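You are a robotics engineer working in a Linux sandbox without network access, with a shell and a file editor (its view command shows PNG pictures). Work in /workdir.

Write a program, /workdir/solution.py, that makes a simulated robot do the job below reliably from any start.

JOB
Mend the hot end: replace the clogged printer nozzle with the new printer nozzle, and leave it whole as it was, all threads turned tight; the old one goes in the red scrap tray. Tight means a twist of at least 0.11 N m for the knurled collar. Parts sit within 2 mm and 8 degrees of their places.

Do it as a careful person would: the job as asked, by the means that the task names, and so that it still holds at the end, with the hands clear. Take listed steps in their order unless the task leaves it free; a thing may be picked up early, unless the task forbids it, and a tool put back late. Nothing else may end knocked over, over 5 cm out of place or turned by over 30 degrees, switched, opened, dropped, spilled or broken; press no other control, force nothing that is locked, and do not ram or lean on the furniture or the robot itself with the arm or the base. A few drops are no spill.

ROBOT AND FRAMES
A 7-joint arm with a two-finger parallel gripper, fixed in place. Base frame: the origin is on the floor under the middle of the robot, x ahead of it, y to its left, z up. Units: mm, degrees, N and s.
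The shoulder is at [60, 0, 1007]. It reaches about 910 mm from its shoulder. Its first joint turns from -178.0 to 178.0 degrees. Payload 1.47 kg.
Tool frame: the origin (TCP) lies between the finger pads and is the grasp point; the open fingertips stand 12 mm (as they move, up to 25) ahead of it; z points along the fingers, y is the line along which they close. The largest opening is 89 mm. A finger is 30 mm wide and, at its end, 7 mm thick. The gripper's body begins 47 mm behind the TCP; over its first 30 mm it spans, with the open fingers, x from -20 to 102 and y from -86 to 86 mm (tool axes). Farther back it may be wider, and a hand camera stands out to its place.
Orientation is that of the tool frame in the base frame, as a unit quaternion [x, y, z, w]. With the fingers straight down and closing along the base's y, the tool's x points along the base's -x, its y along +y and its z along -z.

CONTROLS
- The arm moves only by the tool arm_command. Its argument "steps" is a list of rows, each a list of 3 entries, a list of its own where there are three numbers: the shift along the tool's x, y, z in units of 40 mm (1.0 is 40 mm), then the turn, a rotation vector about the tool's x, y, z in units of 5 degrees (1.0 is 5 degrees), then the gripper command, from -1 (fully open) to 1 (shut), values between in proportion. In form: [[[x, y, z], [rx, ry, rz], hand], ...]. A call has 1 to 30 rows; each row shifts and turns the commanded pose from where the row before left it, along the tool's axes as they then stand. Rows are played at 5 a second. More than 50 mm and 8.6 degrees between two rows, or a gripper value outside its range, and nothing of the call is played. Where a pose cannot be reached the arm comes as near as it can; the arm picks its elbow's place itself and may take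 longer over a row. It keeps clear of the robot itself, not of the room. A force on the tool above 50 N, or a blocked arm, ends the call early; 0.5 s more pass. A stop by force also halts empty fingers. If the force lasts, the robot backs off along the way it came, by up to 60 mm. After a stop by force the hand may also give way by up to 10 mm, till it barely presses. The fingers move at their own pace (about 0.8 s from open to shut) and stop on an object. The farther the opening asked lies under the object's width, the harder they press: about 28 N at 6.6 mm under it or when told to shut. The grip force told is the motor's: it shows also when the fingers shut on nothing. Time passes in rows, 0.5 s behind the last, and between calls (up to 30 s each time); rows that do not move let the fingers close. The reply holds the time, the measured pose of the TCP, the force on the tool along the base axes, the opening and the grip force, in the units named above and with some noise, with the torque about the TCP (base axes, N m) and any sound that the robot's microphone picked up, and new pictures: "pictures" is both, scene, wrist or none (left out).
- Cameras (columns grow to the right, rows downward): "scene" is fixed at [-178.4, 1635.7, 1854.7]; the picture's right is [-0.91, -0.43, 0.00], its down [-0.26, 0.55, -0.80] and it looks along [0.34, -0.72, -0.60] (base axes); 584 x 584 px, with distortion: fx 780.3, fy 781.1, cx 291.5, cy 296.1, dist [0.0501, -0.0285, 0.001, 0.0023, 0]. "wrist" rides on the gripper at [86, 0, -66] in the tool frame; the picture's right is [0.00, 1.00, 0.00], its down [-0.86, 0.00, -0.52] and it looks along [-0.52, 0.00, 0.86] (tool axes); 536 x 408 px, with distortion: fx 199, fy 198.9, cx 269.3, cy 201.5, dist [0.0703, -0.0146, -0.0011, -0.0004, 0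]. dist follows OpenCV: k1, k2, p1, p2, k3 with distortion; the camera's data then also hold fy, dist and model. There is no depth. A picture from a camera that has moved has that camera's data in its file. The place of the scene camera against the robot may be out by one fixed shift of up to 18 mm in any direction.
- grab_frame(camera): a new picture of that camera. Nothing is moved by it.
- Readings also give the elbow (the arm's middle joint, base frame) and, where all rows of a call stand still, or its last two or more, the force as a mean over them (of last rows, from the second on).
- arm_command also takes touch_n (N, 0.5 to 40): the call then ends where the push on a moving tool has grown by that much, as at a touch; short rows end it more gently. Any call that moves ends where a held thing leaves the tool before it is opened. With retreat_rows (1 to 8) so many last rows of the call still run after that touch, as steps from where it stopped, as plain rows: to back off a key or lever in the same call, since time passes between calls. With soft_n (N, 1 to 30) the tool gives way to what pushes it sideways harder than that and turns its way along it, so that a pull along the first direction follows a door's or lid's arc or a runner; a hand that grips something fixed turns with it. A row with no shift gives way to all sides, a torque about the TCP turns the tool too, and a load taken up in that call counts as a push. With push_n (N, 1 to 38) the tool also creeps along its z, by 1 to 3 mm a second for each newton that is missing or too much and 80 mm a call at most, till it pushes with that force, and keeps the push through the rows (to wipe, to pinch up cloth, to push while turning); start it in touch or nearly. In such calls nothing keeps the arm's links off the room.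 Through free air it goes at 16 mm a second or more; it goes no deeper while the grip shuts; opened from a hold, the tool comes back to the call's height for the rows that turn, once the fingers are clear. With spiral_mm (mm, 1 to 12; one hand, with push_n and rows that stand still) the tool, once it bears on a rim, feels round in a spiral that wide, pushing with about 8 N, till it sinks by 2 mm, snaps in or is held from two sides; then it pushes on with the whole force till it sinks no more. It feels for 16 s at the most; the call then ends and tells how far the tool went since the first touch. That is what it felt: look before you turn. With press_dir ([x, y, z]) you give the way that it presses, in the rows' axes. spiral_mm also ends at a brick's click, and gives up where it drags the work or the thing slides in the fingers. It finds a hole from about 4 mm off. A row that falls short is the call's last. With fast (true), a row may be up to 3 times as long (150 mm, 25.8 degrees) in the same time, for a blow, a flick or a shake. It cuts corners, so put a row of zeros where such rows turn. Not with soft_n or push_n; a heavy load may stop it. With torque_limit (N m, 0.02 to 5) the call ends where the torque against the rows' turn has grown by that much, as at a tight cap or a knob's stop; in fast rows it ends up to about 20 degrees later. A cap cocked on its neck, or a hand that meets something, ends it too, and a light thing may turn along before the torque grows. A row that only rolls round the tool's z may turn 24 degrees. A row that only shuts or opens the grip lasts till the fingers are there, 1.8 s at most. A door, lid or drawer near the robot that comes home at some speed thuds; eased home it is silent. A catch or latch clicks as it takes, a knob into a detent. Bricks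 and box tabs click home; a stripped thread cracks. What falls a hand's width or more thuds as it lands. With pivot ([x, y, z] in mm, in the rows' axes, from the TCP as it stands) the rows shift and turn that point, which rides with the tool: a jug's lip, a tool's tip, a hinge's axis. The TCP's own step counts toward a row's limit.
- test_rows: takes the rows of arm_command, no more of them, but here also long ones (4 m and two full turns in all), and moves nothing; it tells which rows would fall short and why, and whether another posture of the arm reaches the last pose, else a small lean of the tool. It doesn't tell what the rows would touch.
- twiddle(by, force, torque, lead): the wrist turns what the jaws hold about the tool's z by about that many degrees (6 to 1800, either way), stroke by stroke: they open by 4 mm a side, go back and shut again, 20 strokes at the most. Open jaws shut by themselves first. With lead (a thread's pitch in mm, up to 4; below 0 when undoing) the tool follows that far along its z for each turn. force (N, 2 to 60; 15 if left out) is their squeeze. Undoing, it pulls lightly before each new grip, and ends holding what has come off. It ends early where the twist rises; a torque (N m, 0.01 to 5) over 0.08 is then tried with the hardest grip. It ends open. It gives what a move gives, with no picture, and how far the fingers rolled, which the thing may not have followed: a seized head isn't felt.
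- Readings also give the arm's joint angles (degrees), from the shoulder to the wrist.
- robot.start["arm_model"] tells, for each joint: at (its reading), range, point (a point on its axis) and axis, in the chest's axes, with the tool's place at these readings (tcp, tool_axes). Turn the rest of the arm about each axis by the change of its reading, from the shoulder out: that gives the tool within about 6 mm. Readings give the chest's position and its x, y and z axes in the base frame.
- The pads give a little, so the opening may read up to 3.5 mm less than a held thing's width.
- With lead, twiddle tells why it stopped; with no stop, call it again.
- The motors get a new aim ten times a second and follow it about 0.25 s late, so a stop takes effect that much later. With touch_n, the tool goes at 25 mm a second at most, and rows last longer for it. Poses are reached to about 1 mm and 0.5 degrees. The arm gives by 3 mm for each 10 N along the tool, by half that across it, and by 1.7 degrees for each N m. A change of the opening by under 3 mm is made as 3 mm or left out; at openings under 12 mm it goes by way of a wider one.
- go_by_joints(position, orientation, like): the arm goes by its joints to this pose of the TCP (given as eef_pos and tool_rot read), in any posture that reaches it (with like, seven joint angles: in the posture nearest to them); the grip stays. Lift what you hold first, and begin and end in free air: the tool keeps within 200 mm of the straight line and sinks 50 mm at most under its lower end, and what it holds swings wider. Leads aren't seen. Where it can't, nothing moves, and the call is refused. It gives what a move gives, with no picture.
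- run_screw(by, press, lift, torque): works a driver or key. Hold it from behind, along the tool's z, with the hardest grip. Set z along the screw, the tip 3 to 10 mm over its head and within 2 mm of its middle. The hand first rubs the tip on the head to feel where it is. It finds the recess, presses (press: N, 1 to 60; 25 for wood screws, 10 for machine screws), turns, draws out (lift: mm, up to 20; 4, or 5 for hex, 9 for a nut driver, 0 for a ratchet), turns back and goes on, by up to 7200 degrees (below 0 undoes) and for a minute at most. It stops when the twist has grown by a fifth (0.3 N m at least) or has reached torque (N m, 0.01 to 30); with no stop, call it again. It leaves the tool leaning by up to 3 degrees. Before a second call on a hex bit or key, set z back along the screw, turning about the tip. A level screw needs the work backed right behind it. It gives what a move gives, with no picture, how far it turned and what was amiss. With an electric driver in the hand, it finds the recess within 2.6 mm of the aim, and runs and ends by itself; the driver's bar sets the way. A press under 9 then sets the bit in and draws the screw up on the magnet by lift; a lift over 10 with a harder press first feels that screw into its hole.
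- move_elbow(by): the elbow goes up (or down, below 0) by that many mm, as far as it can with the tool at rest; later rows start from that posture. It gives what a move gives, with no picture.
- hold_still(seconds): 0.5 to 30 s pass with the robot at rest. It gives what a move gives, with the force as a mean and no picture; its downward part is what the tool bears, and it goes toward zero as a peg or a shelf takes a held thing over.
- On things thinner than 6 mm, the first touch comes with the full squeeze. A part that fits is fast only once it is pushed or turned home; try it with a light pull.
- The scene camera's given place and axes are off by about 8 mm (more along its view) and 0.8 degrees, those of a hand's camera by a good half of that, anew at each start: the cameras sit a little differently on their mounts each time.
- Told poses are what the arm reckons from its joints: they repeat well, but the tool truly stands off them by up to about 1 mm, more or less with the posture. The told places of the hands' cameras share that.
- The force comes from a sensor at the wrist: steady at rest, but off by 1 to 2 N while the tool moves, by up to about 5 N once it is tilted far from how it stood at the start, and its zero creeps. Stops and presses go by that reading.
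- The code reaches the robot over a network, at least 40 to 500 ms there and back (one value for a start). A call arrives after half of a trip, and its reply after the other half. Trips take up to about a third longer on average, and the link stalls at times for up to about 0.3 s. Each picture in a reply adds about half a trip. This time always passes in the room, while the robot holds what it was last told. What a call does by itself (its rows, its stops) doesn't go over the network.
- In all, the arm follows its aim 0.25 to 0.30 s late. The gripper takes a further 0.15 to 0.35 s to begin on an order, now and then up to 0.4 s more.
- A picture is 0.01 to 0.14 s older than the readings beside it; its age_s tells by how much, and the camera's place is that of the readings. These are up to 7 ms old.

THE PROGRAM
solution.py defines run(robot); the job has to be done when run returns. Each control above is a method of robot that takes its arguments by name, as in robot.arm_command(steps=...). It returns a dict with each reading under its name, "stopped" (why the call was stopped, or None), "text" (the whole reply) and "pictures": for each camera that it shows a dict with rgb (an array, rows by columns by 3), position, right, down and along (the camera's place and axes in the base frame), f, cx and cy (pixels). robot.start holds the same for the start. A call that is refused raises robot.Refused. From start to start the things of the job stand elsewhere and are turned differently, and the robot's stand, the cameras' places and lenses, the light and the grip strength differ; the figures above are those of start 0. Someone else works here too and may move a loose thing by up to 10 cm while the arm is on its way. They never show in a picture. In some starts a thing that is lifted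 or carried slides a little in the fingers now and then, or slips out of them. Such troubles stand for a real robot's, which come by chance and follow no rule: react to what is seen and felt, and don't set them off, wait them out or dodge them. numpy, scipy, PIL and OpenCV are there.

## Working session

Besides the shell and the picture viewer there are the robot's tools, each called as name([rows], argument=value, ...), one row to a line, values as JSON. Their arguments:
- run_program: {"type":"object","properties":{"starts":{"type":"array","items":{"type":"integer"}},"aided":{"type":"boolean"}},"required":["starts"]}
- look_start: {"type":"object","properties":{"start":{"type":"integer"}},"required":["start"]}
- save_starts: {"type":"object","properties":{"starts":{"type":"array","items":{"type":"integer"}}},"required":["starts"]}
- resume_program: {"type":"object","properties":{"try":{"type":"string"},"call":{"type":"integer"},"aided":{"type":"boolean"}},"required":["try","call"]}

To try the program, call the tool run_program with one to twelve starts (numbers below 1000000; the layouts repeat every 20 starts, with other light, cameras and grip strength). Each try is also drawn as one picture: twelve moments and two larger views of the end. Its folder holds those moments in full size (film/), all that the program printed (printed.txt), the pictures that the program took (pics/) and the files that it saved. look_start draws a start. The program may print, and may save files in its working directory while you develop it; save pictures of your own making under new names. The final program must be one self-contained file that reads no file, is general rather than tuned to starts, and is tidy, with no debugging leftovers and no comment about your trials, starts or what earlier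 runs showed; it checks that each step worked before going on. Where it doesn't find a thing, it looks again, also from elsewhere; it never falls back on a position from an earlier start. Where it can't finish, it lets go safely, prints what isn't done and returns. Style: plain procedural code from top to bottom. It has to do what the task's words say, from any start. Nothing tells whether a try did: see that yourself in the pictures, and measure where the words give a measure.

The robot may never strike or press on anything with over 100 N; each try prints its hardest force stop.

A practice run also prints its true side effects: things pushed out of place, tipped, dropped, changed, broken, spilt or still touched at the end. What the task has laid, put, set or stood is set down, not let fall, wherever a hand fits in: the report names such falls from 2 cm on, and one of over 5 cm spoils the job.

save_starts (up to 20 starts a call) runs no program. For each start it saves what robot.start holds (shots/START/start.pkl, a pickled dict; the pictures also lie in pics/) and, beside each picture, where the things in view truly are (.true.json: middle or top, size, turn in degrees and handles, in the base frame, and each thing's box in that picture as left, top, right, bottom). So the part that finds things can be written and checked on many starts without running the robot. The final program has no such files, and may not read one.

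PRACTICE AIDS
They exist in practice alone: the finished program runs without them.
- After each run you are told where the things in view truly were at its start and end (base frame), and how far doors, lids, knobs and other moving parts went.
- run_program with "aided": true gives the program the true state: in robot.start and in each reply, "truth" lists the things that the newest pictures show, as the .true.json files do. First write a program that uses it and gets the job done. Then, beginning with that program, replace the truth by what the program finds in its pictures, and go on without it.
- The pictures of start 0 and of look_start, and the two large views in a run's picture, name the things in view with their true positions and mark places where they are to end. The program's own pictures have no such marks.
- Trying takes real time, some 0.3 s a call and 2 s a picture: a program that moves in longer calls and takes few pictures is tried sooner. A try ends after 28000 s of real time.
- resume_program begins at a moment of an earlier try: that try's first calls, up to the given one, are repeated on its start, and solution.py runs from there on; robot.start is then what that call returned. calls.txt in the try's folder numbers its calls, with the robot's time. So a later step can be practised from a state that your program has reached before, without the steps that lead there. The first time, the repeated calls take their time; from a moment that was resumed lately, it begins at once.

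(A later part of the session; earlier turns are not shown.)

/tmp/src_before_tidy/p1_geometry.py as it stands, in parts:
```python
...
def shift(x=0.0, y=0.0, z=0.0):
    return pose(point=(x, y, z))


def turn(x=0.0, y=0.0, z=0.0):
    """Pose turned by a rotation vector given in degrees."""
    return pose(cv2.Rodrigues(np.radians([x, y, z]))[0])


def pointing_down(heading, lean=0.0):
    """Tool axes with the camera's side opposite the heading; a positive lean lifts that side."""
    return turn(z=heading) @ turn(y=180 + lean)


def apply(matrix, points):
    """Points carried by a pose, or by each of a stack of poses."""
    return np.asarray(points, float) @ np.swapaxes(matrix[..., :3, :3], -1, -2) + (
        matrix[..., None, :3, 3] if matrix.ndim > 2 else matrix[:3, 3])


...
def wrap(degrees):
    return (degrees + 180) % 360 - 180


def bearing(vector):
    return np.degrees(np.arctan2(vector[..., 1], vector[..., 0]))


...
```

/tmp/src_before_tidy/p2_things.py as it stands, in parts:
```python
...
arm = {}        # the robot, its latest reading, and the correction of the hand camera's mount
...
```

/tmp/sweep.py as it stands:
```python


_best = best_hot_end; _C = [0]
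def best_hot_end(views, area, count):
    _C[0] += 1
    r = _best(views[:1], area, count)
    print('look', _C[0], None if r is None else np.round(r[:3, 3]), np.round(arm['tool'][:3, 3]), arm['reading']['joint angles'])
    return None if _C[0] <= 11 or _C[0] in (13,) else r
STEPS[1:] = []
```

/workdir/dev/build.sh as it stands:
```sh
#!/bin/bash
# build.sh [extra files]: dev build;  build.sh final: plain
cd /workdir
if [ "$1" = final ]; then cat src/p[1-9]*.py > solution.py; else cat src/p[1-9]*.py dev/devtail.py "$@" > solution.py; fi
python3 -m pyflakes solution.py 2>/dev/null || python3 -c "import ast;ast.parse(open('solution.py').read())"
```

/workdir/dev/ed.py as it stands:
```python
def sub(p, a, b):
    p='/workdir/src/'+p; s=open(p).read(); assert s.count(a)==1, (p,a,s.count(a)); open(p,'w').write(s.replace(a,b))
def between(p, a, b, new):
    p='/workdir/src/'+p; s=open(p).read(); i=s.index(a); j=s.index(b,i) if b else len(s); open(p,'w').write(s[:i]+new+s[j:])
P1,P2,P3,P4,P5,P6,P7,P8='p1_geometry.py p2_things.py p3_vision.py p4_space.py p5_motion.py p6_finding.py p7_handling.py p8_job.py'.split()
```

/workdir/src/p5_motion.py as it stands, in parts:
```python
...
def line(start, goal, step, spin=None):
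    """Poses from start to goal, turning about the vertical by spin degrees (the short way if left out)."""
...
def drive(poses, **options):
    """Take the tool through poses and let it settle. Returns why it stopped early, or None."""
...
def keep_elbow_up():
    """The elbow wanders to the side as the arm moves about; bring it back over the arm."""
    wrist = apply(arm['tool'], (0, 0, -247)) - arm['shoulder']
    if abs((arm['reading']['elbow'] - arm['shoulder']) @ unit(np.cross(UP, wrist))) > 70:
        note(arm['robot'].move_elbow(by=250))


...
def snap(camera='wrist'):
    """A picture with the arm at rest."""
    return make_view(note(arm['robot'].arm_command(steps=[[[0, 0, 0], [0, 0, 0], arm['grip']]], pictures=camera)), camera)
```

run_program(starts=[2,4], aided=true)

```text
start 2: the program ran to its end; ended at 135 s after 80 calls; force stops 0; side effects: none; picture: runs/037_start2/film.png
truly, at the start (base frame, mm): new printer nozzle middle [36.0, 774.0, 756.0], turned -121.0 degrees; blue silicone sock middle [43.0, 679.0, 791.0], turned -45.0 degrees; orange cooling duct middle [43.0, 679.0, 798.0], turned -45.0 degrees; clogged printer nozzle middle [43.0, 679.0, 793.0], turned -45.0 degrees; red scrap tray top [214.0, 480.0, 734.0], turned -43.0 degrees; red scrap tray middle [214.0, 480.0, 741.0], turned -43.0 degrees; control unit leaflet middle [330.0, 704.0, 863.0], turned 135.0 degrees; skate bearing middle [440.0, 295.0, 750.0], turned -101.0 degrees; yellow axle pin middle [378.0, 203.0, 745.0], turned -45.0 degrees; skate bearing middle [472.0, 263.0, 750.0], turned -101.0 degrees
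truly, at the end (base frame, mm): new printer nozzle middle [36.0, 774.0, 756.0], turned -121.0 degrees; blue silicone sock middle [43.0, 679.0, 791.0], turned -45.0 degrees; orange cooling duct middle [43.0, 679.0, 798.0], turned -45.0 degrees; clogged printer nozzle middle [43.0, 679.0, 793.0], turned -45.0 degrees; red scrap tray top [214.0, 480.0, 734.0], turned -43.0 degrees

start 4: the program ran to its end; ended at 129 s after 79 calls; force stops 0; side effects: none; picture: runs/037_start4/film.png
truly, at the start (base frame, mm): new printer nozzle middle [488.0, 504.0, 756.0], turned 48.0 degrees; blue silicone sock middle [560.0, 350.0, 791.0], turned -90.0 degrees; orange cooling duct middle [560.0, 350.0, 798.0], turned -90.0 degrees; clogged printer nozzle middle [560.0, 350.0, 793.0], turned -90.0 degrees; red scrap tray top [571.0, 141.0, 734.0], turned -112.0 degrees; skate bearing middle [570.0, -202.0, 750.0], turned -146.0 degrees; yellow axle pin middle [461.0, -224.0, 745.0], turned -90.0 degrees; skate bearing middle [570.0, -248.0, 750.0], turned -146.0 degrees; yellow axle pin middle [461.0, -270.0, 745.0], turned -90.0 degrees; bearing stand middle [570.0, -270.0, 741.0], turned -90.0 degrees; skate bearing middle [570.0, -294.0, 750.0], turned -147.0 degrees; pin board middle [460.0, -270.0, 736.0], turned -90.0 degrees; red scrap tray middle [571.0, 141.0, 741.0], turned -112.0 degrees; turntable leaflet middle [779.0, -265.0, 863.0], turned -90.0 degrees; yellow axle pin middle [461.0, -316.0, 745.0], turned -90.0 degrees; skate bearing middle [570.0, -338.0, 751.0], turned -90.0 degrees
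truly, at the end (base frame, mm): new printer nozzle middle [488.0, 504.0, 756.0], turned 48.0 degrees; blue silicone sock middle [560.0, 350.0, 791.0], turned -90.0 degrees; orange cooling duct middle [560.0, 350.0, 798.0], turned -90.0 degrees; clogged printer nozzle middle [560.0, 350.0, 793.0], turned -90.0 degrees; red scrap tray top [571.0, 141.0, 734.0], turned -112.0 degrees
```

```bash
cd /workdir; grep -h -v -e call -e pic runs/037_start2/log.txt runs/037_start4/log.txt | cut -c1-170
```

```text
    3 look 1 None [ 228.  429. 1077.] [68.2, -3.7, 0.4, 103.0, 0.0, 80.6, -111.3]
   14 look 2 None [ -68.  379. 1097.] [68.2, -18.9, 33.3, 111.3, 10.2, 84.5, 80.8]
   22 look 3 None [ 206.  372. 1098.] [48.2, -15.6, 17.4, 110.8, 4.2, 84.3, 85.7]
   31 look 4 [ 47. 682. 730.] [ 411.  192. 1098.] [32.0, -15.3, -2.6, 111.4, -1.0, 83.5, 90.6]
   40 look 5 None [ 452.  -79. 1098.] [14.0, -16.3, -21.2, 111.0, -6.0, 84.2, 95.6]
   50 look 6 None [ 310. -312. 1097.] [-1.9, -20.8, -40.0, 110.8, -13.5, 85.6, 102.7]
   59 look 7 None [ 455.   60. 1097.] [23.0, -15.2, -12.3, 110.9, -3.0, 84.1, 92.7]
   69 look 8 None [ 206.  373. 1097.] [47.8, -15.9, 17.4, 111.3, 5.0, 83.7, 85.3]
   80 look 9 None [-189.  312. 1098.] [120.5, -15.2, 6.8, 111.2, 1.8, 83.9, 88.2]
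   88 Trying to find the hot end: the arm did not get to where it was sent.
   91 look 10 None [-230.  265. 1097.] [163.0, -17.7, -21.0, 112.3, -6.3, 84.4, 95.9]
   97 Trying to find the hot end: the arm did not get to where it was sent.
  100 look 11 None [-230.  265. 1097.] [163.0, -17.7, -21.0, 112.3, -6.3, 84.4, 95.9]
  106 Trying to find the hot end: the arm did not get to where it was sent.
  110 look 12 None [-230.  265. 1097.] [163.0, -17.7, -21.0, 112.3, -6.3, 84.4, 95.9]
  116 Trying to find the hot end: the arm did not get to where it was sent.
  119 look 13 None [-230.  265. 1097.] [163.0, -17.7, -21.0, 112.3, -6.3, 84.4, 95.9]
  125 Trying to find the hot end: the arm did not get to where it was sent.
  128 look 14 None [-230.  265. 1097.] [163.0, -17.7, -21.0, 112.3, -6.3, 84.4, 95.9]
  134 Trying to find the hot end: the arm did not get to where it was sent.
  134 Not done: find the hot end.
    3 look 1 None [ 528.  -79. 1020.] [-112.7, -47.0, 76.0, 105.6, 45.1, 89.2, 136.4]
   13 look 2 [560. 357. 718.] [ 404.  202. 1097.] [-52.7, -40.7, 56.8, 109.1, 33.2, 95.0, 59.4]
   22 look 3 [563. 352. 719.] [ 454.  -67. 1097.] [-77.9, -29.2, 51.8, 110.2, 22.4, 88.8, 69.4]
   30 look 4 None [ 320. -305. 1097.] [-96.1, -19.8, 38.0, 110.7, 12.2, 85.2, 78.7]
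   38 look 5 [559. 342. 720.] [  63. -400. 1097.] [-113.8, -15.9, 20.5, 110.8, 5.3, 84.4, 85.3]
   46 look 6 None [-195. -308. 1098.] [-131.5, -15.1, 1.5, 111.2, 0.6, 83.8, 89.7]
   55 look 7 None [ 199. -375. 1097.] [-105.1, -17.8, 29.4, 111.1, 8.8, 84.5, 81.9]
   64 look 8 [563. 352. 719.] [ 454.  -67. 1097.] [-79.9, -30.4, 52.8, 110.1, 23.6, 89.3, 68.2]
   75 look 9 [558. 357. 717.] [ 315.  308. 1096.] [-17.4, -28.3, 51.7, 110.1, 22.1, 88.7, 69.7]
   84 look 10 None [ -79.  375. 1096.] [73.3, -17.6, 30.9, 110.7, 8.8, 84.9, 81.7]
   84 Trying to find the hot end: the hot end is not to be seen.
   88 look 11 None [ -79.  375. 1096.] [73.3, -17.6, 30.9, 110.7, 8.8, 84.9, 81.7]
   95 Trying to find the hot end: the arm did not get to where it was sent.
   98 look 12 None [-176.  294. 1096.] [83.5, -24.7, 35.3, 114.4, 14.0, 86.6, 76.5]
  104 Trying to find the hot end: the arm did not get to where it was sent.
  106 look 13 None [-176.  294. 1096.] [83.5, -24.7, 35.3, 114.4, 14.0, 86.6, 76.5]
  112 Trying to find the hot end: the arm did not get to where it was sent.
  115 look 14 None [-176.  294. 1096.] [83.5, -24.7, 35.3, 114.4, 14.0, 86.6, 76.5]
  120 Trying to find the hot end: the arm did not get to where it was sent.
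  123 look 15 None [-176.  294. 1096.] [83.5, -24.7, 35.3, 114.4, 14.0, 86.6, 76.5]
  129 Trying to find the hot end: the arm did not get to where it was sent.
  129 Not done: find the hot end.
```

```bash
cd /workdir/dev; cat > e_.py <<'E'
from ed import *
between(P6,"    first = bearing(arm['tool'][:3, 3] - arm['shoulder'])","        place = best_hot_end([snap('wrist')","""    first = np.clip(bearing(arm['tool'][:3, 3] - arm['shoulder']), -105, 105)
    for side in (None, *np.arange(first, -105, -35), *range(-105, 106, 30)):
        if side is not None:
            goal = shift(*arm['shoulder'] + apply(turn(z=side), (400, 0, 90))) @ pointing_down(side + 90)
            roll = arm['reading']['joint angles'][6] + wrap(side - bearing(arm['tool'][:3, 3] - arm['shoulder']))
            drive(line(arm['tool'], goal, 25, roll - 90))
            keep_elbow_up()
""")
E
python3 e_.py; sed -i 's/_C\[0\] <= 11 or _C\[0\] in (13,)/_C[0] <= 15/' /tmp/sweep.py; ./build.sh /tmp/sweep.py
```

```text
(no output)
```

run_program(starts=[2,4], aided=true)

```text
start 2: the program ran to its end; ended at 154 s after 71 calls; force stops 0; side effects: none; picture: runs/038_start2/film.png
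truly, at the start (base frame, mm): new printer nozzle middle [36.0, 774.0, 756.0], turned -121.0 degrees; blue silicone sock middle [43.0, 679.0, 791.0], turned -45.0 degrees; orange cooling duct middle [43.0, 679.0, 798.0], turned -45.0 degrees; clogged printer nozzle middle [43.0, 679.0, 793.0], turned -45.0 degrees; red scrap tray top [214.0, 480.0, 734.0], turned -43.0 degrees; red scrap tray middle [214.0, 480.0, 741.0], turned -43.0 degrees; control unit leaflet middle [330.0, 704.0, 863.0], turned 135.0 degrees; skate bearing middle [440.0, 295.0, 750.0], turned -101.0 degrees; yellow axle pin middle [378.0, 203.0, 745.0], turned -45.0 degrees; skate bearing middle [472.0, 263.0, 750.0], turned -101.0 degrees
truly, at the end (base frame, mm): new printer nozzle middle [36.0, 774.0, 756.0], turned -121.0 degrees; blue silicone sock middle [43.0, 679.0, 791.0], turned -45.0 degrees; orange cooling duct middle [43.0, 679.0, 798.0], turned -45.0 degrees; clogged printer nozzle middle [43.0, 679.0, 793.0], turned -45.0 degrees; red scrap tray top [214.0, 480.0, 734.0], turned -43.0 degrees; nozzle stand middle [-134.0, 870.0, 748.0], turned -45.0 degrees; red scrap tray middle [214.0, 480.0, 741.0], turned -43.0 degrees; control unit leaflet middle [330.0, 704.0, 863.0], turned 135.0 degrees; hot end leaflet middle [39.0, 1008.0, 850.0], turned -48.0 degrees; power supply middle [347.0, 983.0, 758.0], turned 135.0 degrees

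start 4: the program ran to its end; ended at 138 s after 71 calls; force stops 0; side effects: none; picture: runs/038_start4/film.png
truly, at the start (base frame, mm): new printer nozzle middle [488.0, 504.0, 756.0], turned 48.0 degrees; blue silicone sock middle [560.0, 350.0, 791.0], turned -90.0 degrees; orange cooling duct middle [560.0, 350.0, 798.0], turned -90.0 degrees; clogged printer nozzle middle [560.0, 350.0, 793.0], turned -90.0 degrees; red scrap tray top [571.0, 141.0, 734.0], turned -112.0 degrees; skate bearing middle [570.0, -202.0, 750.0], turned -146.0 degrees; yellow axle pin middle [461.0, -224.0, 745.0], turned -90.0 degrees; skate bearing middle [570.0, -248.0, 750.0], turned -146.0 degrees; yellow axle pin middle [461.0, -270.0, 745.0], turned -90.0 degrees; bearing stand middle [570.0, -270.0, 741.0], turned -90.0 degrees; skate bearing middle [570.0, -294.0, 750.0], turned -147.0 degrees; pin board middle [460.0, -270.0, 736.0], turned -90.0 degrees; red scrap tray middle [571.0, 141.0, 741.0], turned -112.0 degrees; turntable leaflet middle [779.0, -265.0, 863.0], turned -90.0 degrees; yellow axle pin middle [461.0, -316.0, 745.0], turned -90.0 degrees; skate bearing middle [570.0, -338.0, 751.0], turned -90.0 degrees
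truly, at the end (base frame, mm): new printer nozzle middle [488.0, 504.0, 756.0], turned 48.0 degrees; blue silicone sock middle [560.0, 350.0, 791.0], turned -90.0 degrees; orange cooling duct middle [560.0, 350.0, 798.0], turned -90.0 degrees; clogged printer nozzle middle [560.0, 350.0, 793.0], turned -90.0 degrees; red scrap tray top [571.0, 141.0, 734.0], turned -112.0 degrees; red scrap tray middle [571.0, 141.0, 741.0], turned -112.0 degrees; nozzle stand middle [570.0, 610.0, 748.0], turned -90.0 degrees; control unit leaflet middle [781.0, 165.0, 863.0], turned 90.0 degrees; hot end leaflet middle [817.0, 572.0, 850.0], turned -91.0 degrees; power supply middle [990.0, 350.0, 758.0], turned 90.0 degrees
```

```bash
cd /workdir; grep -h -v -e call -e pic runs/038_start2/log.txt runs/038_start4/log.txt | cut -c1-170
```

```text
    3 look 1 None [ 228.  429. 1077.] [68.2, -3.7, 0.4, 103.0, 0.0, 80.6, -111.3]
   13 look 2 None [ 206.  372. 1098.] [53.4, -15.3, 12.9, 111.0, 3.2, 84.0, 86.7]
   20 look 3 [ 46. 682. 729.] [ 393.  221. 1096.] [36.0, -15.1, -2.1, 111.4, -0.3, 83.8, 90.4]
   28 look 4 None [ 460.   -9. 1098.] [20.9, -15.9, -18.7, 110.9, -5.0, 84.3, 94.7]
   35 look 5 None [ 381. -237. 1096.] [7.5, -19.7, -36.0, 111.3, -11.5, 84.8, 100.7]
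   44 look 6 None [ 188. -379. 1098.] [-40.9, -16.7, -25.2, 110.7, -7.4, 84.6, 96.8]
   51 look 7 None [ -44. -386. 1096.] [-56.8, -20.4, -39.5, 110.9, -12.7, 85.3, 101.7]
   57 look 8 None [ 163. -387. 1097.] [-44.0, -16.6, -26.2, 110.6, -7.1, 84.6, 96.3]
   63 look 9 None [ 343. -284. 1096.] [-30.9, -15.2, -11.8, 111.1, -3.3, 83.8, 93.2]
   70 look 10 None [ 446. -103. 1097.] [-17.6, -14.9, 2.4, 111.1, 0.4, 83.8, 89.7]
   77 look 11 None [ 446.  104. 1098.] [-4.3, -15.9, 16.4, 111.3, 4.3, 83.8, 86.3]
   84 look 12 [ 45. 683. 728.] [ 342.  282. 1098.] [9.1, -18.2, 29.7, 111.3, 9.1, 84.5, 81.6]
   93 look 13 [ 41. 685. 725.] [ 163.  386. 1097.] [37.8, -18.1, 30.9, 111.0, 9.2, 84.7, 81.5]
  100 look 14 [ 40. 682. 725.] [ -43.  385. 1098.] [57.8, -20.2, 38.4, 110.8, 12.4, 85.6, 78.3]
  100 Trying to find the hot end: the hot end is not to be seen.
  105 look 15 [ 40. 682. 725.] [ -43.  385. 1098.] [57.8, -20.2, 38.4, 110.8, 12.4, 85.6, 78.3]
  111 look 16 [ 40. 682. 725.] [ -44.  386. 1097.] [57.8, -20.0, 38.6, 110.6, 12.3, 85.5, 78.5]
  119 look 17 [ 41. 675. 731.] [ -23.  619. 1046.] [72.9, 38.9, 45.0, 58.3, -26.3, 91.4, -24.7]
  151 The hot end is mended.
    3 look 1 None [ 528.  -79. 1020.] [-112.7, -47.0, 76.0, 105.6, 45.1, 89.2, 136.4]
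   12 look 2 [564. 352. 720.] [ 454.  -67. 1097.] [-30.1, -16.0, 17.2, 111.3, 4.7, 83.8, 85.6]
   19 look 3 [562. 340. 724.] [ 344. -282. 1097.] [-44.7, -14.7, 0.1, 110.9, -0.2, 84.0, 90.1]
   25 look 4 [559. 338. 720.] [ 132. -393. 1097.] [-59.4, -15.8, -17.2, 111.1, -4.3, 84.0, 93.9]
   32 look 5 None [ -43. -387. 1097.] [-70.2, -17.4, -28.9, 110.9, -8.3, 84.4, 97.5]
   38 look 6 None [ 163. -387. 1096.] [-59.1, -15.2, -13.4, 110.9, -3.8, 84.2, 93.6]
   44 look 7 None [ 343. -283. 1098.] [-45.0, -14.9, -0.1, 110.9, 0.1, 84.0, 89.9]
   50 look 8 [564. 350. 719.] [ 446. -104. 1096.] [-30.9, -15.5, 13.6, 111.3, 3.3, 83.8, 87.0]
   57 look 9 [561. 356. 718.] [ 446.  104. 1098.] [-19.6, -17.5, 28.9, 110.9, 8.2, 84.6, 82.3]
   65 look 10 [559. 357. 718.] [ 343.  282. 1098.] [8.4, -17.9, 30.2, 110.9, 9.0, 84.6, 81.8]
   72 look 11 None [ 164.  386. 1098.] [37.2, -18.2, 31.2, 111.0, 9.4, 84.6, 81.4]
   78 look 12 None [ -43.  386. 1097.] [58.3, -20.3, 38.1, 111.0, 12.3, 85.2, 78.6]
   78 Trying to find the hot end: the hot end is not to be seen.
   82 look 13 None [ -43.  386. 1097.] [58.3, -20.3, 38.1, 111.0, 12.3, 85.2, 78.6]
   86 look 14 None [ -43.  387. 1097.] [58.1, -19.5, 38.2, 110.4, 12.3, 85.5, 78.7]
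   91 look 15 None [ 196.  376. 1097.] [41.2, -16.6, 24.3, 110.9, 6.6, 84.4, 83.8]
   97 look 16 [560. 358. 718.] [ 389.  230. 1096.] [26.6, -14.9, 6.9, 111.1, 2.2, 83.7, 87.9]
  106 look 17 [556. 345. 720.] [ 470.  358. 1037.] [31.3, 13.3, 11.5, 89.0, -2.9, 78.1, -46.9]
  135 The hot end is mended.
```

```bash
cd /workdir; dev/build.sh
```

```text
(no output)
```

run_program(starts=[53,54,55,56,57,58,59,60,61,62])

```text
start 53: the program ran to its end; ended at 508 s after 209 calls; force stops 0; side effects: none; picture: runs/039_start53/film.png
truly, at the start (base frame, mm): new printer nozzle middle [176.0, 678.0, 756.0], turned 14.0 degrees; blue silicone sock middle [290.0, 573.0, 791.0], turned -45.0 degrees; orange cooling duct middle [290.0, 573.0, 798.0], turned -45.0 degrees; clogged printer nozzle middle [290.0, 573.0, 793.0], turned -45.0 degrees; red scrap tray top [449.0, 391.0, 734.0], turned -37.0 degrees; nozzle stand middle [113.0, 764.0, 748.0], turned -45.0 degrees
truly, at the end (base frame, mm): new printer nozzle middle [290.0, 573.0, 793.0], turned 14.0 degrees; blue silicone sock middle [289.0, 573.0, 791.0], turned -43.0 degrees; orange cooling duct middle [290.0, 573.0, 798.0], turned -45.0 degrees; clogged printer nozzle middle [451.0, 388.0, 760.0], turned -52.0 degrees; red scrap tray top [449.0, 391.0, 734.0], turned -37.0 degrees; red scrap tray middle [449.0, 391.0, 741.0], turned -37.0 degrees; control unit leaflet middle [577.0, 598.0, 863.0], turned 135.0 degrees; skate bearing middle [687.0, 190.0, 750.0], turned -101.0 degrees; yellow axle pin middle [625.0, 97.0, 745.0], turned -45.0 degrees; skate bearing middle [720.0, 157.0, 750.0], turned -101.0 degrees; bearing stand middle [735.0, 141.0, 741.0], turned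 -45.0 degrees; yellow axle pin middle [658.0, 64.0, 745.0], turned -45.0 degrees; pin board middle [658.0, 64.0, 736.0], turned -45.0 degrees; skate bearing middle [752.0, 124.0, 750.0], turned -102.0 degrees; stepper driver middle [733.0, 694.0, 749.0], turned 135.0 degrees; stepper driver middle [764.0, 663.0, 749.0], turned 135.0 degrees

start 54: the program ran to its end; ended at 537 s after 203 calls; force stops 0; side effects: none; picture: runs/039_start54/film.png
truly, at the start (base frame, mm): new printer nozzle middle [532.0, -394.0, 756.0], turned 125.0 degrees; blue silicone sock middle [350.0, -460.0, 791.0], turned 180.0 degrees; orange cooling duct middle [350.0, -460.0, 798.0], turned 180.0 degrees; clogged printer nozzle middle [350.0, -460.0, 793.0], turned 180.0 degrees; red scrap tray top [49.0, -423.0, 734.0], turned -169.0 degrees; control unit leaflet middle [165.0, -681.0, 863.0], turned 0.0 degrees; red scrap tray middle [49.0, -423.0, 741.0], turned -169.0 degrees
truly, at the end (base frame, mm): new printer nozzle middle [350.0, -460.0, 793.0], turned 124.0 degrees; blue silicone sock middle [349.0, -460.0, 791.0], turned -178.0 degrees; orange cooling duct middle [350.0, -460.0, 798.0], turned 180.0 degrees; clogged printer nozzle middle [47.0, -425.0, 760.0], turned 176.0 degrees; red scrap tray top [49.0, -424.0, 734.0], turned -169.0 degrees; red scrap tray middle [49.0, -424.0, 741.0], turned -169.0 degrees; control unit leaflet middle [165.0, -681.0, 863.0], turned 0.0 degrees; skate bearing middle [-202.0, -470.0, 750.0], turned 124.0 degrees; yellow axle pin middle [-224.0, -360.0, 745.0], turned 180.0 degrees; skate bearing middle [-248.0, -470.0, 750.0], turned 124.0 degrees; yellow axle pin middle [-270.0, -360.0, 745.0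], turned 180.0 degrees; bearing stand middle [-270.0, -470.0, 741.0], turned 180.0 degrees; pin board middle [-270.0, -360.0, 736.0], turned 180.0 degrees; skate bearing middle [-294.0, -470.0, 750.0], turned 123.0 degrees; yellow axle pin middle [-316.0, -360.0, 745.0], turned 180.0 degrees; turntable leaflet middle [-265.0, -679.0, 863.0], turned 180.0 degrees

start 55: the program ran to its end; ended at 499 s after 201 calls; force stops 0; side effects: none; picture: runs/039_start55/film.png
truly, at the start (base frame, mm): new printer nozzle middle [439.0, -358.0, 756.0], turned 113.0 degrees; blue silicone sock middle [350.0, -460.0, 791.0], turned -180.0 degrees; orange cooling duct middle [350.0, -460.0, 798.0], turned -180.0 degrees; clogged printer nozzle middle [350.0, -460.0, 793.0], turned -180.0 degrees; red scrap tray top [152.0, -404.0, 734.0], turned 160.0 degrees; red scrap tray middle [152.0, -404.0, 741.0], turned 160.0 degrees
truly, at the end (base frame, mm): new printer nozzle middle [350.0, -460.0, 793.0], turned 112.0 degrees; blue silicone sock middle [350.0, -460.0, 791.0], turned -178.0 degrees; orange cooling duct middle [350.0, -460.0, 798.0], turned 180.0 degrees; clogged printer nozzle middle [150.0, -404.0, 760.0], turned 174.0 degrees; red scrap tray top [152.0, -405.0, 734.0], turned 160.0 degrees; red scrap tray middle [152.0, -405.0, 741.0], turned 160.0 degrees; control unit leaflet middle [165.0, -681.0, 863.0], turned 0.0 degrees; skate bearing middle [-202.0, -470.0, 750.0], turned 124.0 degrees; yellow axle pin middle [-224.0, -361.0, 745.0], turned -180.0 degrees; skate bearing middle [-248.0, -470.0, 750.0], turned 124.0 degrees

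start 56: the program ran to its end; ended at 555 s after 202 calls; force stops 0; side effects: none; picture: runs/039_start56/film.png
truly, at the start (base frame, mm): new printer nozzle middle [251.0, 478.0, 756.0], turned -169.0 degrees; blue silicone sock middle [410.0, 500.0, 791.0], turned -90.0 degrees; orange cooling duct middle [410.0, 500.0, 798.0], turned -90.0 degrees; clogged printer nozzle middle [410.0, 500.0, 793.0], turned -90.0 degrees; red scrap tray top [308.0, 294.0, 734.0], turned -120.0 degrees; red scrap tray middle [308.0, 294.0, 741.0], turned -120.0 degrees
truly, at the end (base frame, mm): new printer nozzle middle [410.0, 500.0, 793.0], turned -168.0 degrees; blue silicone sock middle [410.0, 499.0, 791.0], turned -87.0 degrees; orange cooling duct middle [410.0, 500.0, 798.0], turned 90.0 degrees; clogged printer nozzle middle [308.0, 291.0, 760.0], turned -90.0 degrees; red scrap tray top [308.0, 294.0, 734.0], turned -120.0 degrees; red scrap tray middle [308.0, 294.0, 741.0], turned -120.0 degrees; control unit leaflet middle [631.0, 315.0, 863.0], turned 90.0 degrees; skate bearing middle [420.0, -52.0, 750.0], turned -146.0 degrees; yellow axle pin middle [311.0, -74.0, 745.0], turned -90.0 degrees; skate bearing middle [420.0, -98.0, 750.0], turned -146.0 degrees

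start 57: the program ran to its end; ended at 1150 s after 480 calls; force stops 0; side effects: none; picture: runs/039_start57/film.png
truly, at the start (base frame, mm): new printer nozzle middle [458.0, -423.0, 756.0], turned -32.0 degrees; blue silicone sock middle [350.0, -460.0, 791.0], turned -180.0 degrees; orange cooling duct middle [350.0, -460.0, 798.0], turned -180.0 degrees; clogged printer nozzle middle [350.0, -460.0, 793.0], turned -180.0 degrees; red scrap tray top [70.0, -353.0, 734.0], turned -146.0 degrees; control unit leaflet middle [165.0, -681.0, 863.0], turned 0.0 degrees; red scrap tray middle [70.0, -353.0, 741.0], turned -146.0 degrees; yellow axle pin middle [-224.0, -361.0, 745.0], turned -180.0 degrees; turntable leaflet middle [-265.0, -679.0, 863.0], turned -180.0 degrees
truly, at the end (base frame, mm): new printer nozzle middle [350.0, -460.0, 793.0], turned -33.0 degrees; blue silicone sock middle [350.0, -461.0, 791.0], turned -179.0 degrees; orange cooling duct middle [350.0, -460.0, 798.0], turned 180.0 degrees; clogged printer nozzle middle [67.0, -355.0, 760.0], turned 125.0 degrees; red scrap tray top [70.0, -353.0, 734.0], turned -146.0 degrees; red scrap tray middle [70.0, -353.0, 741.0], turned -146.0 degrees; skate bearing middle [-202.0, -470.0, 750.0], turned 124.0 degrees; yellow axle pin middle [-224.0, -361.0, 745.0], turned -180.0 degrees; control unit leaflet middle [165.0, -681.0, 863.0], turned 0.0 degrees; skate bearing middle [-248.0, -470.0, 750.0], turned 124.0 degrees; yellow axle pin middle [-270.0, -361.0, 745.0], turned -180.0 degrees; pin board middle [-270.0, -360.0, 736.0], turned -180.0 degrees; bearing stand middle [-270.0, -470.0, 741.0], turned -180.0 degrees; skate bearing middle [-294.0, -470.0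, 750.0], turned 123.0 degrees; yellow axle pin middle [-316.0, -361.0, 745.0], turned -180.0 degrees

start 58: the program ran to its end; ended at 532 s after 206 calls; force stops 0; side effects: none; picture: runs/039_start58/film.png
truly, at the start (base frame, mm): new printer nozzle middle [599.0, -28.0, 756.0], turned -157.0 degrees; blue silicone sock middle [608.0, -113.0, 791.0], turned -135.0 degrees; orange cooling duct middle [608.0, -113.0, 798.0], turned -135.0 degrees; clogged printer nozzle middle [608.0, -113.0, 793.0], turned -135.0 degrees; red scrap tray top [419.0, -168.0, 734.0], turned -170.0 degrees; red scrap tray middle [419.0, -168.0, 741.0], turned -170.0 degrees; control unit leaflet middle [634.0, -400.0, 863.0], turned 45.0 degrees
truly, at the end (base frame, mm): new printer nozzle middle [608.0, -113.0, 793.0], turned -157.0 degrees; blue silicone sock middle [608.0, -114.0, 791.0], turned -132.0 degrees; orange cooling duct middle [608.0, -113.0, 798.0], turned -135.0 degrees; clogged printer nozzle middle [418.0, -168.0, 760.0], turned -139.0 degrees; red scrap tray top [419.0, -168.0, 734.0], turned -170.0 degrees; red scrap tray middle [419.0, -168.0, 741.0], turned -170.0 degrees; control unit leaflet middle [634.0, -400.0, 863.0], turned 45.0 degrees; skate bearing middle [225.0, -511.0, 750.0], turned 169.0 degrees; yellow axle pin middle [132.0, -449.0, 745.0], turned -135.0 degrees

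start 59: the program ran to its end; ended at 587 s after 244 calls; force stops 0; side effects: none; picture: runs/039_start59/film.png
truly, at the start (base frame, mm): new printer nozzle middle [493.0, 293.0, 756.0], turned 12.0 degrees; blue silicone sock middle [410.0, 400.0, 791.0], turned -90.0 degrees; orange cooling duct middle [410.0, 400.0, 798.0], turned -90.0 degrees; clogged printer nozzle middle [410.0, 400.0, 793.0], turned -90.0 degrees; red scrap tray top [338.0, 90.0, 734.0], turned -118.0 degrees; red scrap tray middle [338.0, 90.0, 741.0], turned -118.0 degrees; control unit leaflet middle [631.0, 215.0, 863.0], turned 90.0 degrees; skate bearing middle [420.0, -152.0, 750.0], turned -146.0 degrees
truly, at the end (base frame, mm): new printer nozzle middle [410.0, 400.0, 793.0], turned -48.0 degrees; blue silicone sock middle [411.0, 400.0, 791.0], turned -89.0 degrees; orange cooling duct middle [410.0, 400.0, 798.0], turned -90.0 degrees; clogged printer nozzle middle [339.0, 88.0, 760.0], turned -131.0 degrees; red scrap tray top [338.0, 90.0, 734.0], turned -118.0 degrees; red scrap tray middle [338.0, 90.0, 741.0], turned -118.0 degrees; skate bearing middle [420.0, -152.0, 750.0], turned -146.0 degrees; yellow axle pin middle [311.0, -174.0, 745.0], turned -90.0 degrees; skate bearing middle [420.0, -198.0, 750.0], turned -146.0 degrees; yellow axle pin middle [311.0, -220.0, 745.0], turned -90.0 degrees; bearing stand middle [420.0, -220.0, 741.0], turned -90.0 degrees; pin board middle [310.0, -220.0, 736.0], turned -90.0 degrees; skate bearing middle [420.0, -244.0, 750.0], turned -147.0 degrees; control unit leaflet middle [631.0, 215.0, 863.0], turned 90.0 degrees; turntable leaflet middle [629.0, -215.0, 863.0], turned -90.0 degrees

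start 60: the program ran to its end; ended at 536 s after 204 calls; force stops 0; side effects: none; picture: runs/039_start60/film.png
truly, at the start (base frame, mm): new printer nozzle middle [347.0, 767.0, 756.0], turned -55.0 degrees; blue silicone sock middle [460.0, 400.0, 791.0], turned -90.0 degrees; orange cooling duct middle [460.0, 400.0, 798.0], turned -90.0 degrees; clogged printer nozzle middle [460.0, 400.0, 793.0], turned -90.0 degrees; red scrap tray top [407.0, 117.0, 734.0], turned -99.0 degrees; red scrap tray middle [407.0, 117.0, 741.0], turned -99.0 degrees; control unit leaflet middle [681.0, 215.0, 863.0], turned 90.0 degrees
truly, at the end (base frame, mm): new printer nozzle middle [460.0, 400.0, 793.0], turned -25.0 degrees; blue silicone sock middle [459.0, 400.0, 791.0], turned -89.0 degrees; orange cooling duct middle [460.0, 400.0, 798.0], turned -90.0 degrees; clogged printer nozzle middle [406.0, 114.0, 760.0], turned -95.0 degrees; red scrap tray top [407.0, 117.0, 734.0], turned -99.0 degrees; red scrap tray middle [407.0, 117.0, 741.0], turned -99.0 degrees; control unit leaflet middle [681.0, 215.0, 863.0], turned 90.0 degrees; skate bearing middle [470.0, -152.0, 750.0], turned -146.0 degrees; yellow axle pin middle [361.0, -174.0, 745.0], turned -90.0 degrees; skate bearing middle [470.0, -198.0, 750.0], turned -146.0 degrees; yellow axle pin middle [361.0, -220.0, 745.0], turned -90.0 degrees; pin board middle [360.0, -220.0, 736.0], turned -90.0 degrees; bearing stand middle [470.0, -220.0, 741.0], turned -90.0 degrees; skate bearing middle [470.0, -244.0, 750.0], turned -147.0 degrees; yellow axle pin middle [361.0, -266.0, 745.0], turned -90.0 degrees; turntable leaflet middle [679.0, -215.0, 863.0], turned -90.0 degrees

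start 61: the program ran to its end; ended at 545 s after 219 calls; force stops 0; side effects: none; picture: runs/039_start61/film.png
truly, at the start (base frame, mm): new printer nozzle middle [123.0, 607.0, 756.0], turned -60.0 degrees; blue silicone sock middle [290.0, 573.0, 791.0], turned -45.0 degrees; orange cooling duct middle [290.0, 573.0, 798.0], turned -45.0 degrees; clogged printer nozzle middle [290.0, 573.0, 793.0], turned -45.0 degrees; red scrap tray top [415.0, 300.0, 734.0], turned -41.0 degrees; red scrap tray middle [415.0, 300.0, 741.0], turned -41.0 degrees; yellow axle pin middle [625.0, 96.0, 745.0], turned -45.0 degrees; yellow axle pin middle [658.0, 64.0, 745.0], turned -45.0 degrees; skate bearing middle [687.0, 189.0, 750.0], turned -101.0 degrees; pin board middle [658.0, 63.0, 736.0], turned -45.0 degrees; yellow axle pin middle [690.0, 31.0, 745.0], turned -45.0 degrees; skate bearing middle [720.0, 157.0, 750.0], turned -101.0 degrees
truly, at the end (base frame, mm): new printer nozzle middle [290.0, 573.0, 793.0], turned -60.0 degrees; blue silicone sock middle [290.0, 573.0, 791.0], turned -49.0 degrees; orange cooling duct middle [290.0, 573.0, 798.0], turned -45.0 degrees; clogged printer nozzle middle [415.0, 298.0, 760.0], turned -50.0 degrees; red scrap tray top [415.0, 300.0, 734.0], turned -41.0 degrees; red scrap tray middle [415.0, 300.0, 741.0], turned -41.0 degrees; skate bearing middle [687.0, 189.0, 750.0], turned -101.0 degrees; yellow axle pin middle [625.0, 96.0, 745.0], turned -45.0 degrees; control unit leaflet middle [577.0, 598.0, 863.0], turned 135.0 degrees; skate bearing middle [720.0, 157.0, 750.0], turned -101.0 degrees; yellow axle pin middle [658.0, 64.0, 745.0], turned -45.0 degrees; pin board middle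 [658.0, 63.0, 736.0], turned -45.0 degrees; bearing stand middle [735.0, 141.0, 741.0], turned -45.0 degrees; skate bearing middle [752.0, 124.0, 750.0], turned -102.0 degrees; yellow axle pin middle [690.0, 31.0, 745.0], turned -45.0 degrees

start 62: the program ran to its end; ended at 597 s after 239 calls; force stops 0; side effects: none; picture: runs/039_start62/film.png
truly, at the start (base frame, mm): new printer nozzle middle [36.0, 774.0, 756.0], turned -121.0 degrees; blue silicone sock middle [43.0, 679.0, 791.0], turned -45.0 degrees; orange cooling duct middle [43.0, 679.0, 798.0], turned -45.0 degrees; clogged printer nozzle middle [43.0, 679.0, 793.0], turned -45.0 degrees; red scrap tray top [214.0, 480.0, 734.0], turned -43.0 degrees; red scrap tray middle [214.0, 480.0, 741.0], turned -43.0 degrees; yellow axle pin middle [378.0, 203.0, 745.0], turned -45.0 degrees; skate bearing middle [440.0, 295.0, 750.0], turned -101.0 degrees
truly, at the end (base frame, mm): new printer nozzle middle [43.0, 679.0, 793.0], turned -117.0 degrees; blue silicone sock middle [43.0, 679.0, 791.0], turned -42.0 degrees; orange cooling duct middle [43.0, 679.0, 798.0], turned -45.0 degrees; clogged printer nozzle middle [212.0, 478.0, 760.0], turned -43.0 degrees; red scrap tray top [214.0, 480.0, 734.0], turned -43.0 degrees; red scrap tray middle [214.0, 480.0, 741.0], turned -43.0 degrees; control unit leaflet middle [330.0, 704.0, 863.0], turned 135.0 degrees; skate bearing middle [440.0, 295.0, 750.0], turned -101.0 degrees; yellow axle pin middle [378.0, 203.0, 745.0], turned -45.0 degrees; skate bearing middle [472.0, 263.0, 750.0], turned -101.0 degrees; bearing stand middle [488.0, 247.0, 741.0], turned -45.0 degrees; yellow axle pin middle [411.0, 170.0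, 745.0], turned -45.0 degrees; pin board middle [410.0, 170.0, 736.0], turned -45.0 degrees; skate bearing middle [505.0, 230.0, 750.0], turned -102.0 degrees; turntable leaflet middle [632.0, 398.0, 863.0], turned -45.0 degrees; stepper driver middle [517.0, 769.0, 749.0], turned 135.0 degrees
```

```bash
cd /workdir; for s in 53 54 55 56 57 58 59 60 61 62; do echo "== $s"; grep -h -e Trying -e "Not done" -e mended -e twist_collar runs/039_start$s/log.txt | grep -v call | cut -c1-150; grep -h -o -i -e "sound.*" runs/039_start$s/log.txt | cut -c1-60 | sort | uniq -c; done; grep -v -e " call " -e " pic " runs/039_start57/log.txt | cut -c1-150
```

```text
== 53
  218 twist_collar it has come off its thread and is still held
  396 twist_collar the twist at the wrist rose to the torque asked for
  506 The hot end is mended.
== 54
  224 twist_collar it has come off its thread and is still held
  406 twist_collar the twist at the wrist rose to the torque asked for
  534 The hot end is mended.
== 55
  217 twist_collar it has come off its thread and is still held
  395 twist_collar the twist at the wrist rose to the torque asked for
  497 The hot end is mended.
== 56
  232 twist_collar it has come off its thread and is still held
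  418 twist_collar the twist at the wrist rose to the torque asked for
  552 The hot end is mended.
== 57
  238 twist_collar it has come off its thread and is still held
  340 Trying to screw the collar tight: the collar slipped out of the fingers.
  390 Trying to screw the collar tight: the collar slipped out of the fingers.
  603 Trying to screw the collar tight: the collar slipped out of the fingers.
  655 Trying to screw the collar tight: the collar slipped out of the fingers.
  716 Trying to screw the collar tight: the collar slipped out of the fingers.
 1019 twist_collar the twist at the wrist rose to the torque asked for
 1147 The hot end is mended.
== 58
  231 twist_collar it has come off its thread and is still held
  416 twist_collar the twist at the wrist rose to the torque asked for
  530 The hot end is mended.
== 59
  223 twist_collar it has come off its thread and is still held
  231 Trying to unscrew the collar: the collar slipped out of the fingers.
  436 twist_collar the twist at the wrist rose to the torque asked for
  481 Trying to press on the duct: the duct is not where it was.
  584 The hot end is mended.
== 60
  227 twist_collar it has come off its thread and is still held
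  426 twist_collar the twist at the wrist rose to the torque asked for
  534 The hot end is mended.
== 61
  222 twist_collar it has come off its thread and is still held
  230 Trying to unscrew the collar: the collar slipped out of the fingers.
  433 twist_collar the twist at the wrist rose to the torque asked for
  543 The hot end is mended.
== 62
  229 twist_collar it has come off its thread and is still held
  323 Trying to screw the collar tight: the collar slipped out of the fingers.
  473 twist_collar the twist at the wrist rose to the torque asked for
  594 The hot end is mended.
   69 inspect new nozzle 0.91 [-107.7  -36.3   26.4] 0
   69 locate new nozzle [-107.7  -36.3   26.4] 0
   69 take duct 0.27 tilt 0 lean 0.0 [-0.   0.  42.9] 70
   95 see_in_hand duct 0.92 [0. 0. 0.] 0
  103 refit duct True 0.98 [-0.4  0.1 -0.1]
  103 take sock 0.29 tilt 0 lean 0.0 [-0.  -0.  36.3] 58
  122 see_in_hand sock 0.97 [0. 0. 0.] 0
  130 refit sock True 0.98 [ 0.7 -0.2 -0. ]
  238 twist_collar it has come off its thread and is still held
  248 see_in_hand collar 0.93 [ 0.8 -0.1  1.4] 0
  257 refit collar True 0.95 [ 0.3  0.8 -0. ]
  257 take old nozzle 0.74 tilt 0 lean 5.0 [-0.  -1.8 60.3] 34
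  277 see_in_hand old nozzle 0.67 [0. 0. 0.] 0
  277 refit tray True 0.61 [3.3 2.  0.2]
  291 refit old nozzle True 0.92 [0.8 0.  0. ]
  291 take new nozzle 0.0 tilt 0 lean 0.0 [-0.  -0.  60.4] 34
  300 refit new nozzle True 0.97 [0.3 0.  0. ]
  304 refit new nozzle True 0.97 [-0.1 -0.   0. ]
  311 see_in_hand new nozzle 0.57 [0. 0. 0.] 0
  318 feel_for_seat new nozzle True -1.6 [0.5 0.3]
  325 seen_on_axis new nozzle True [ 0.1  0.  -0. ]
  325 take collar 0.09 tilt 0 lean 0.0 [-0.  -0.  28.3] 50
  332 refit collar True 0.97 [-0.3 -0.2  0. ]
  336 refit collar True 0.88 [0.  0.2 0. ]
  340 Trying to screw the collar tight: the collar slipped out of the fingers.
  350 seen_on_axis collar False 
  367 inspect collar 0.96 [-101.8 -121.2    6. ] 0
  367 locate collar [-101.8 -121.2    6. ] 0
  374 refit sock True 1.0 [-0.4  0.5  0. ]
  374 take collar 0.09 tilt 0 lean 0.0 [-0.  -0.  28.3] 50
  381 refit collar True 0.97 [-0.   0.2  0. ]
  384 refit collar True 0.9 [-0.1 -0.1  0.1]
  390 Trying to screw the collar tight: the collar slipped out of the fingers.
  400 seen_on_axis collar False 
  417 inspect collar 0.95 [ 80.5 -40.2   6.2] 180
  417 locate collar [ 80.5 -40.2   6.2] 180
  424 refit duct True 0.98 [-3.2 -1.1 -0.1]
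  429 refit sock True 1.0 [ 0.  -0.6  0. ]
  429 take collar 8.26 tilt 180 lean 10.0 [  0.    6.1 -16.6] 50
  442 refit collar False 0.4 [0. 0. 0.]
  447 refit collar False 0.2 [0. 0. 0.]
  460 see_in_hand collar 0.77 [0. 0. 0.] 0
  479 seen_on_axis collar False 
  503 inspect collar 0.26 [ 281.8 -165.1   20.1] 85
  523 inspect collar 0.76 [ -96.5 -112.7   13.5] 90
  523 locate collar [ -96.5 -112.7   13.5] 90
  523 take collar 2.22 tilt 90 lean 15.0 [ 0.  21.  12.1] 50
  535 refit collar True 0.73 [0.5 0.2 0. ]
  540 refit collar True 0.68 [0.4 0.1 0.2]
  554 see_in_hand collar 0.86 [0. 0. 0.] 0
  568 seen_on_axis collar False 
  585 inspect collar 0.97 [-118.7  -47.9    6. ] 0
  585 locate collar [-118.7  -47.9    6. ] 0
  585 take collar 0.06 tilt 0 lean 0.0 [-0.  -0.  28.3] 50
  595 refit collar True 0.96 [-0.1  0.1  0. ]
  598 refit collar True 0.92 [-0.2  0.   0.1]
  603 Trying to screw the collar tight: the collar slipped out of the fingers.
  612 seen_on_axis collar False 
  629 inspect collar 0.93 [-116.7  -17.7    5.8] 180
  629 locate collar [-116.7  -17.7    5.8] 180
  636 refit sock True 1.0 [0.1 0.1 0. ]
  636 take collar 5.37 tilt 180 lean 65.0 [ -0.  -14.7 -13.6] 50
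  647 refit collar True 0.81 [-0.1 -0.2 -0. ]
  651 refit collar True 0.79 [ 0.1 -0.1  0.1]
  655 Trying to screw the collar tight: the collar slipped out of the fingers.
  671 seen_on_axis collar False 
  688 inspect collar 0.94 [-117.7  -18.7    5.9] 180
  688 locate collar [-117.7  -18.7    5.9] 180
  696 refit sock True 1.0 [0.1 0.  0. ]
  696 take collar 5.31 tilt 180 lean 65.0 [ -0.  -14.7 -13.6] 50
  706 refit collar True 0.82 [-0.1 -0.4 -0. ]
  710 refit collar True 0.85 [-0.1 -0.1  0.1]
  716 Trying to screw the collar tight: the collar slipped out of the fingers.
  728 seen_on_axis collar False 
  745 inspect collar 0.78 [-68.1 -12.    9.9] 162
  745 locate collar [-68.1 -12.    9.9] 162
  754 refit sock True 1.0 [0.1 0.2 0. ]
  754 take collar 5.3 tilt 162 lean 10.0 [  0.    7.7 -14.2] 50
  766 refit collar True 0.92 [0.2 0.2 0. ]
  770 refit collar True 0.87 [ 0.3 -0.1  0. ]
  781 see_in_hand collar 0.81 [0. 0. 0.] 0
  800 seen_on_axis collar False 
  824 inspect collar 0.27 [ 283.9 -163.8   17.9] 90
  843 inspect collar 0.8 [ -91.8 -112.4   13.5] 90
  843 locate collar [ -91.8 -112.4   13.5] 90
  843 take collar 2.21 tilt 90 lean 10.0 [ 0.  21.4 10.3] 50
  857 refit collar True 0.75 [0.1 0.1 0. ]
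  862 refit collar True 0.65 [0.1 0.6 0.2]
  875 see_in_hand collar 0.88 [0. 0. 0.] 0
  889 seen_on_axis collar False 
  906 inspect collar 0.97 [-119.2  -47.9    6.1] 0
  906 locate collar [-119.2  -47.9    6.1] 0
  906 take collar 0.06 tilt 0 lean 0.0 [-0.  -0.  28.3] 50
  915 refit collar True 0.97 [-0.3  0.1  0. ]
  919 refit collar True 0.89 [-0.1  0.   0.1]
  927 see_in_hand collar 0.91 [0. 0. 0.] 0
  931 feel_for_seat collar True 1.7 [ 0.3 -0.4]
  938 seen_on_axis collar True [-0.1  0.4  2.9]
 1019 twist_collar the twist at the wrist rose to the torque asked for
 1026 seen_on_axis collar True [-0.   0.2 -0.5]
 1026 take sock 0.29 tilt 0 lean 0.0 [-0.  -0.  36.3] 58
 1033 refit sock True 0.99 [-0.  -0.1 -0. ]
 1037 refit sock True 0.97 [-0.2 -0.   0.1]
 1044 see_in_hand sock 0.5 [0. 0. 0.] 0
 1052 feel_for_seat sock True -0.3 [-0.3 -0.6]
 1059 seen_on_axis sock True [ 0.1 -0.2 -0. ]
 1059 take duct 1.39 tilt 0 lean 0.0 [-0.  -0.  29.9] 89
 1067 refit duct True 0.99 [0.2 0.1 0. ]
 1073 refit duct True 0.97 [-0.2 -0.2  0.2]
 1081 see_in_hand duct 0.86 [0. 0. 0.] 0
 1092 feel_for_seat duct True 0.2 [0.6 1.1]
 1101 seen_on_axis duct True [-0.   0.1  0.9]
 1139 seen_on_axis duct True [-0.2  0.3  0.1]
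 1147 refit old nozzle True 0.94 [-0.3  0.3  0. ]
 1147 The hot end is mended.
```

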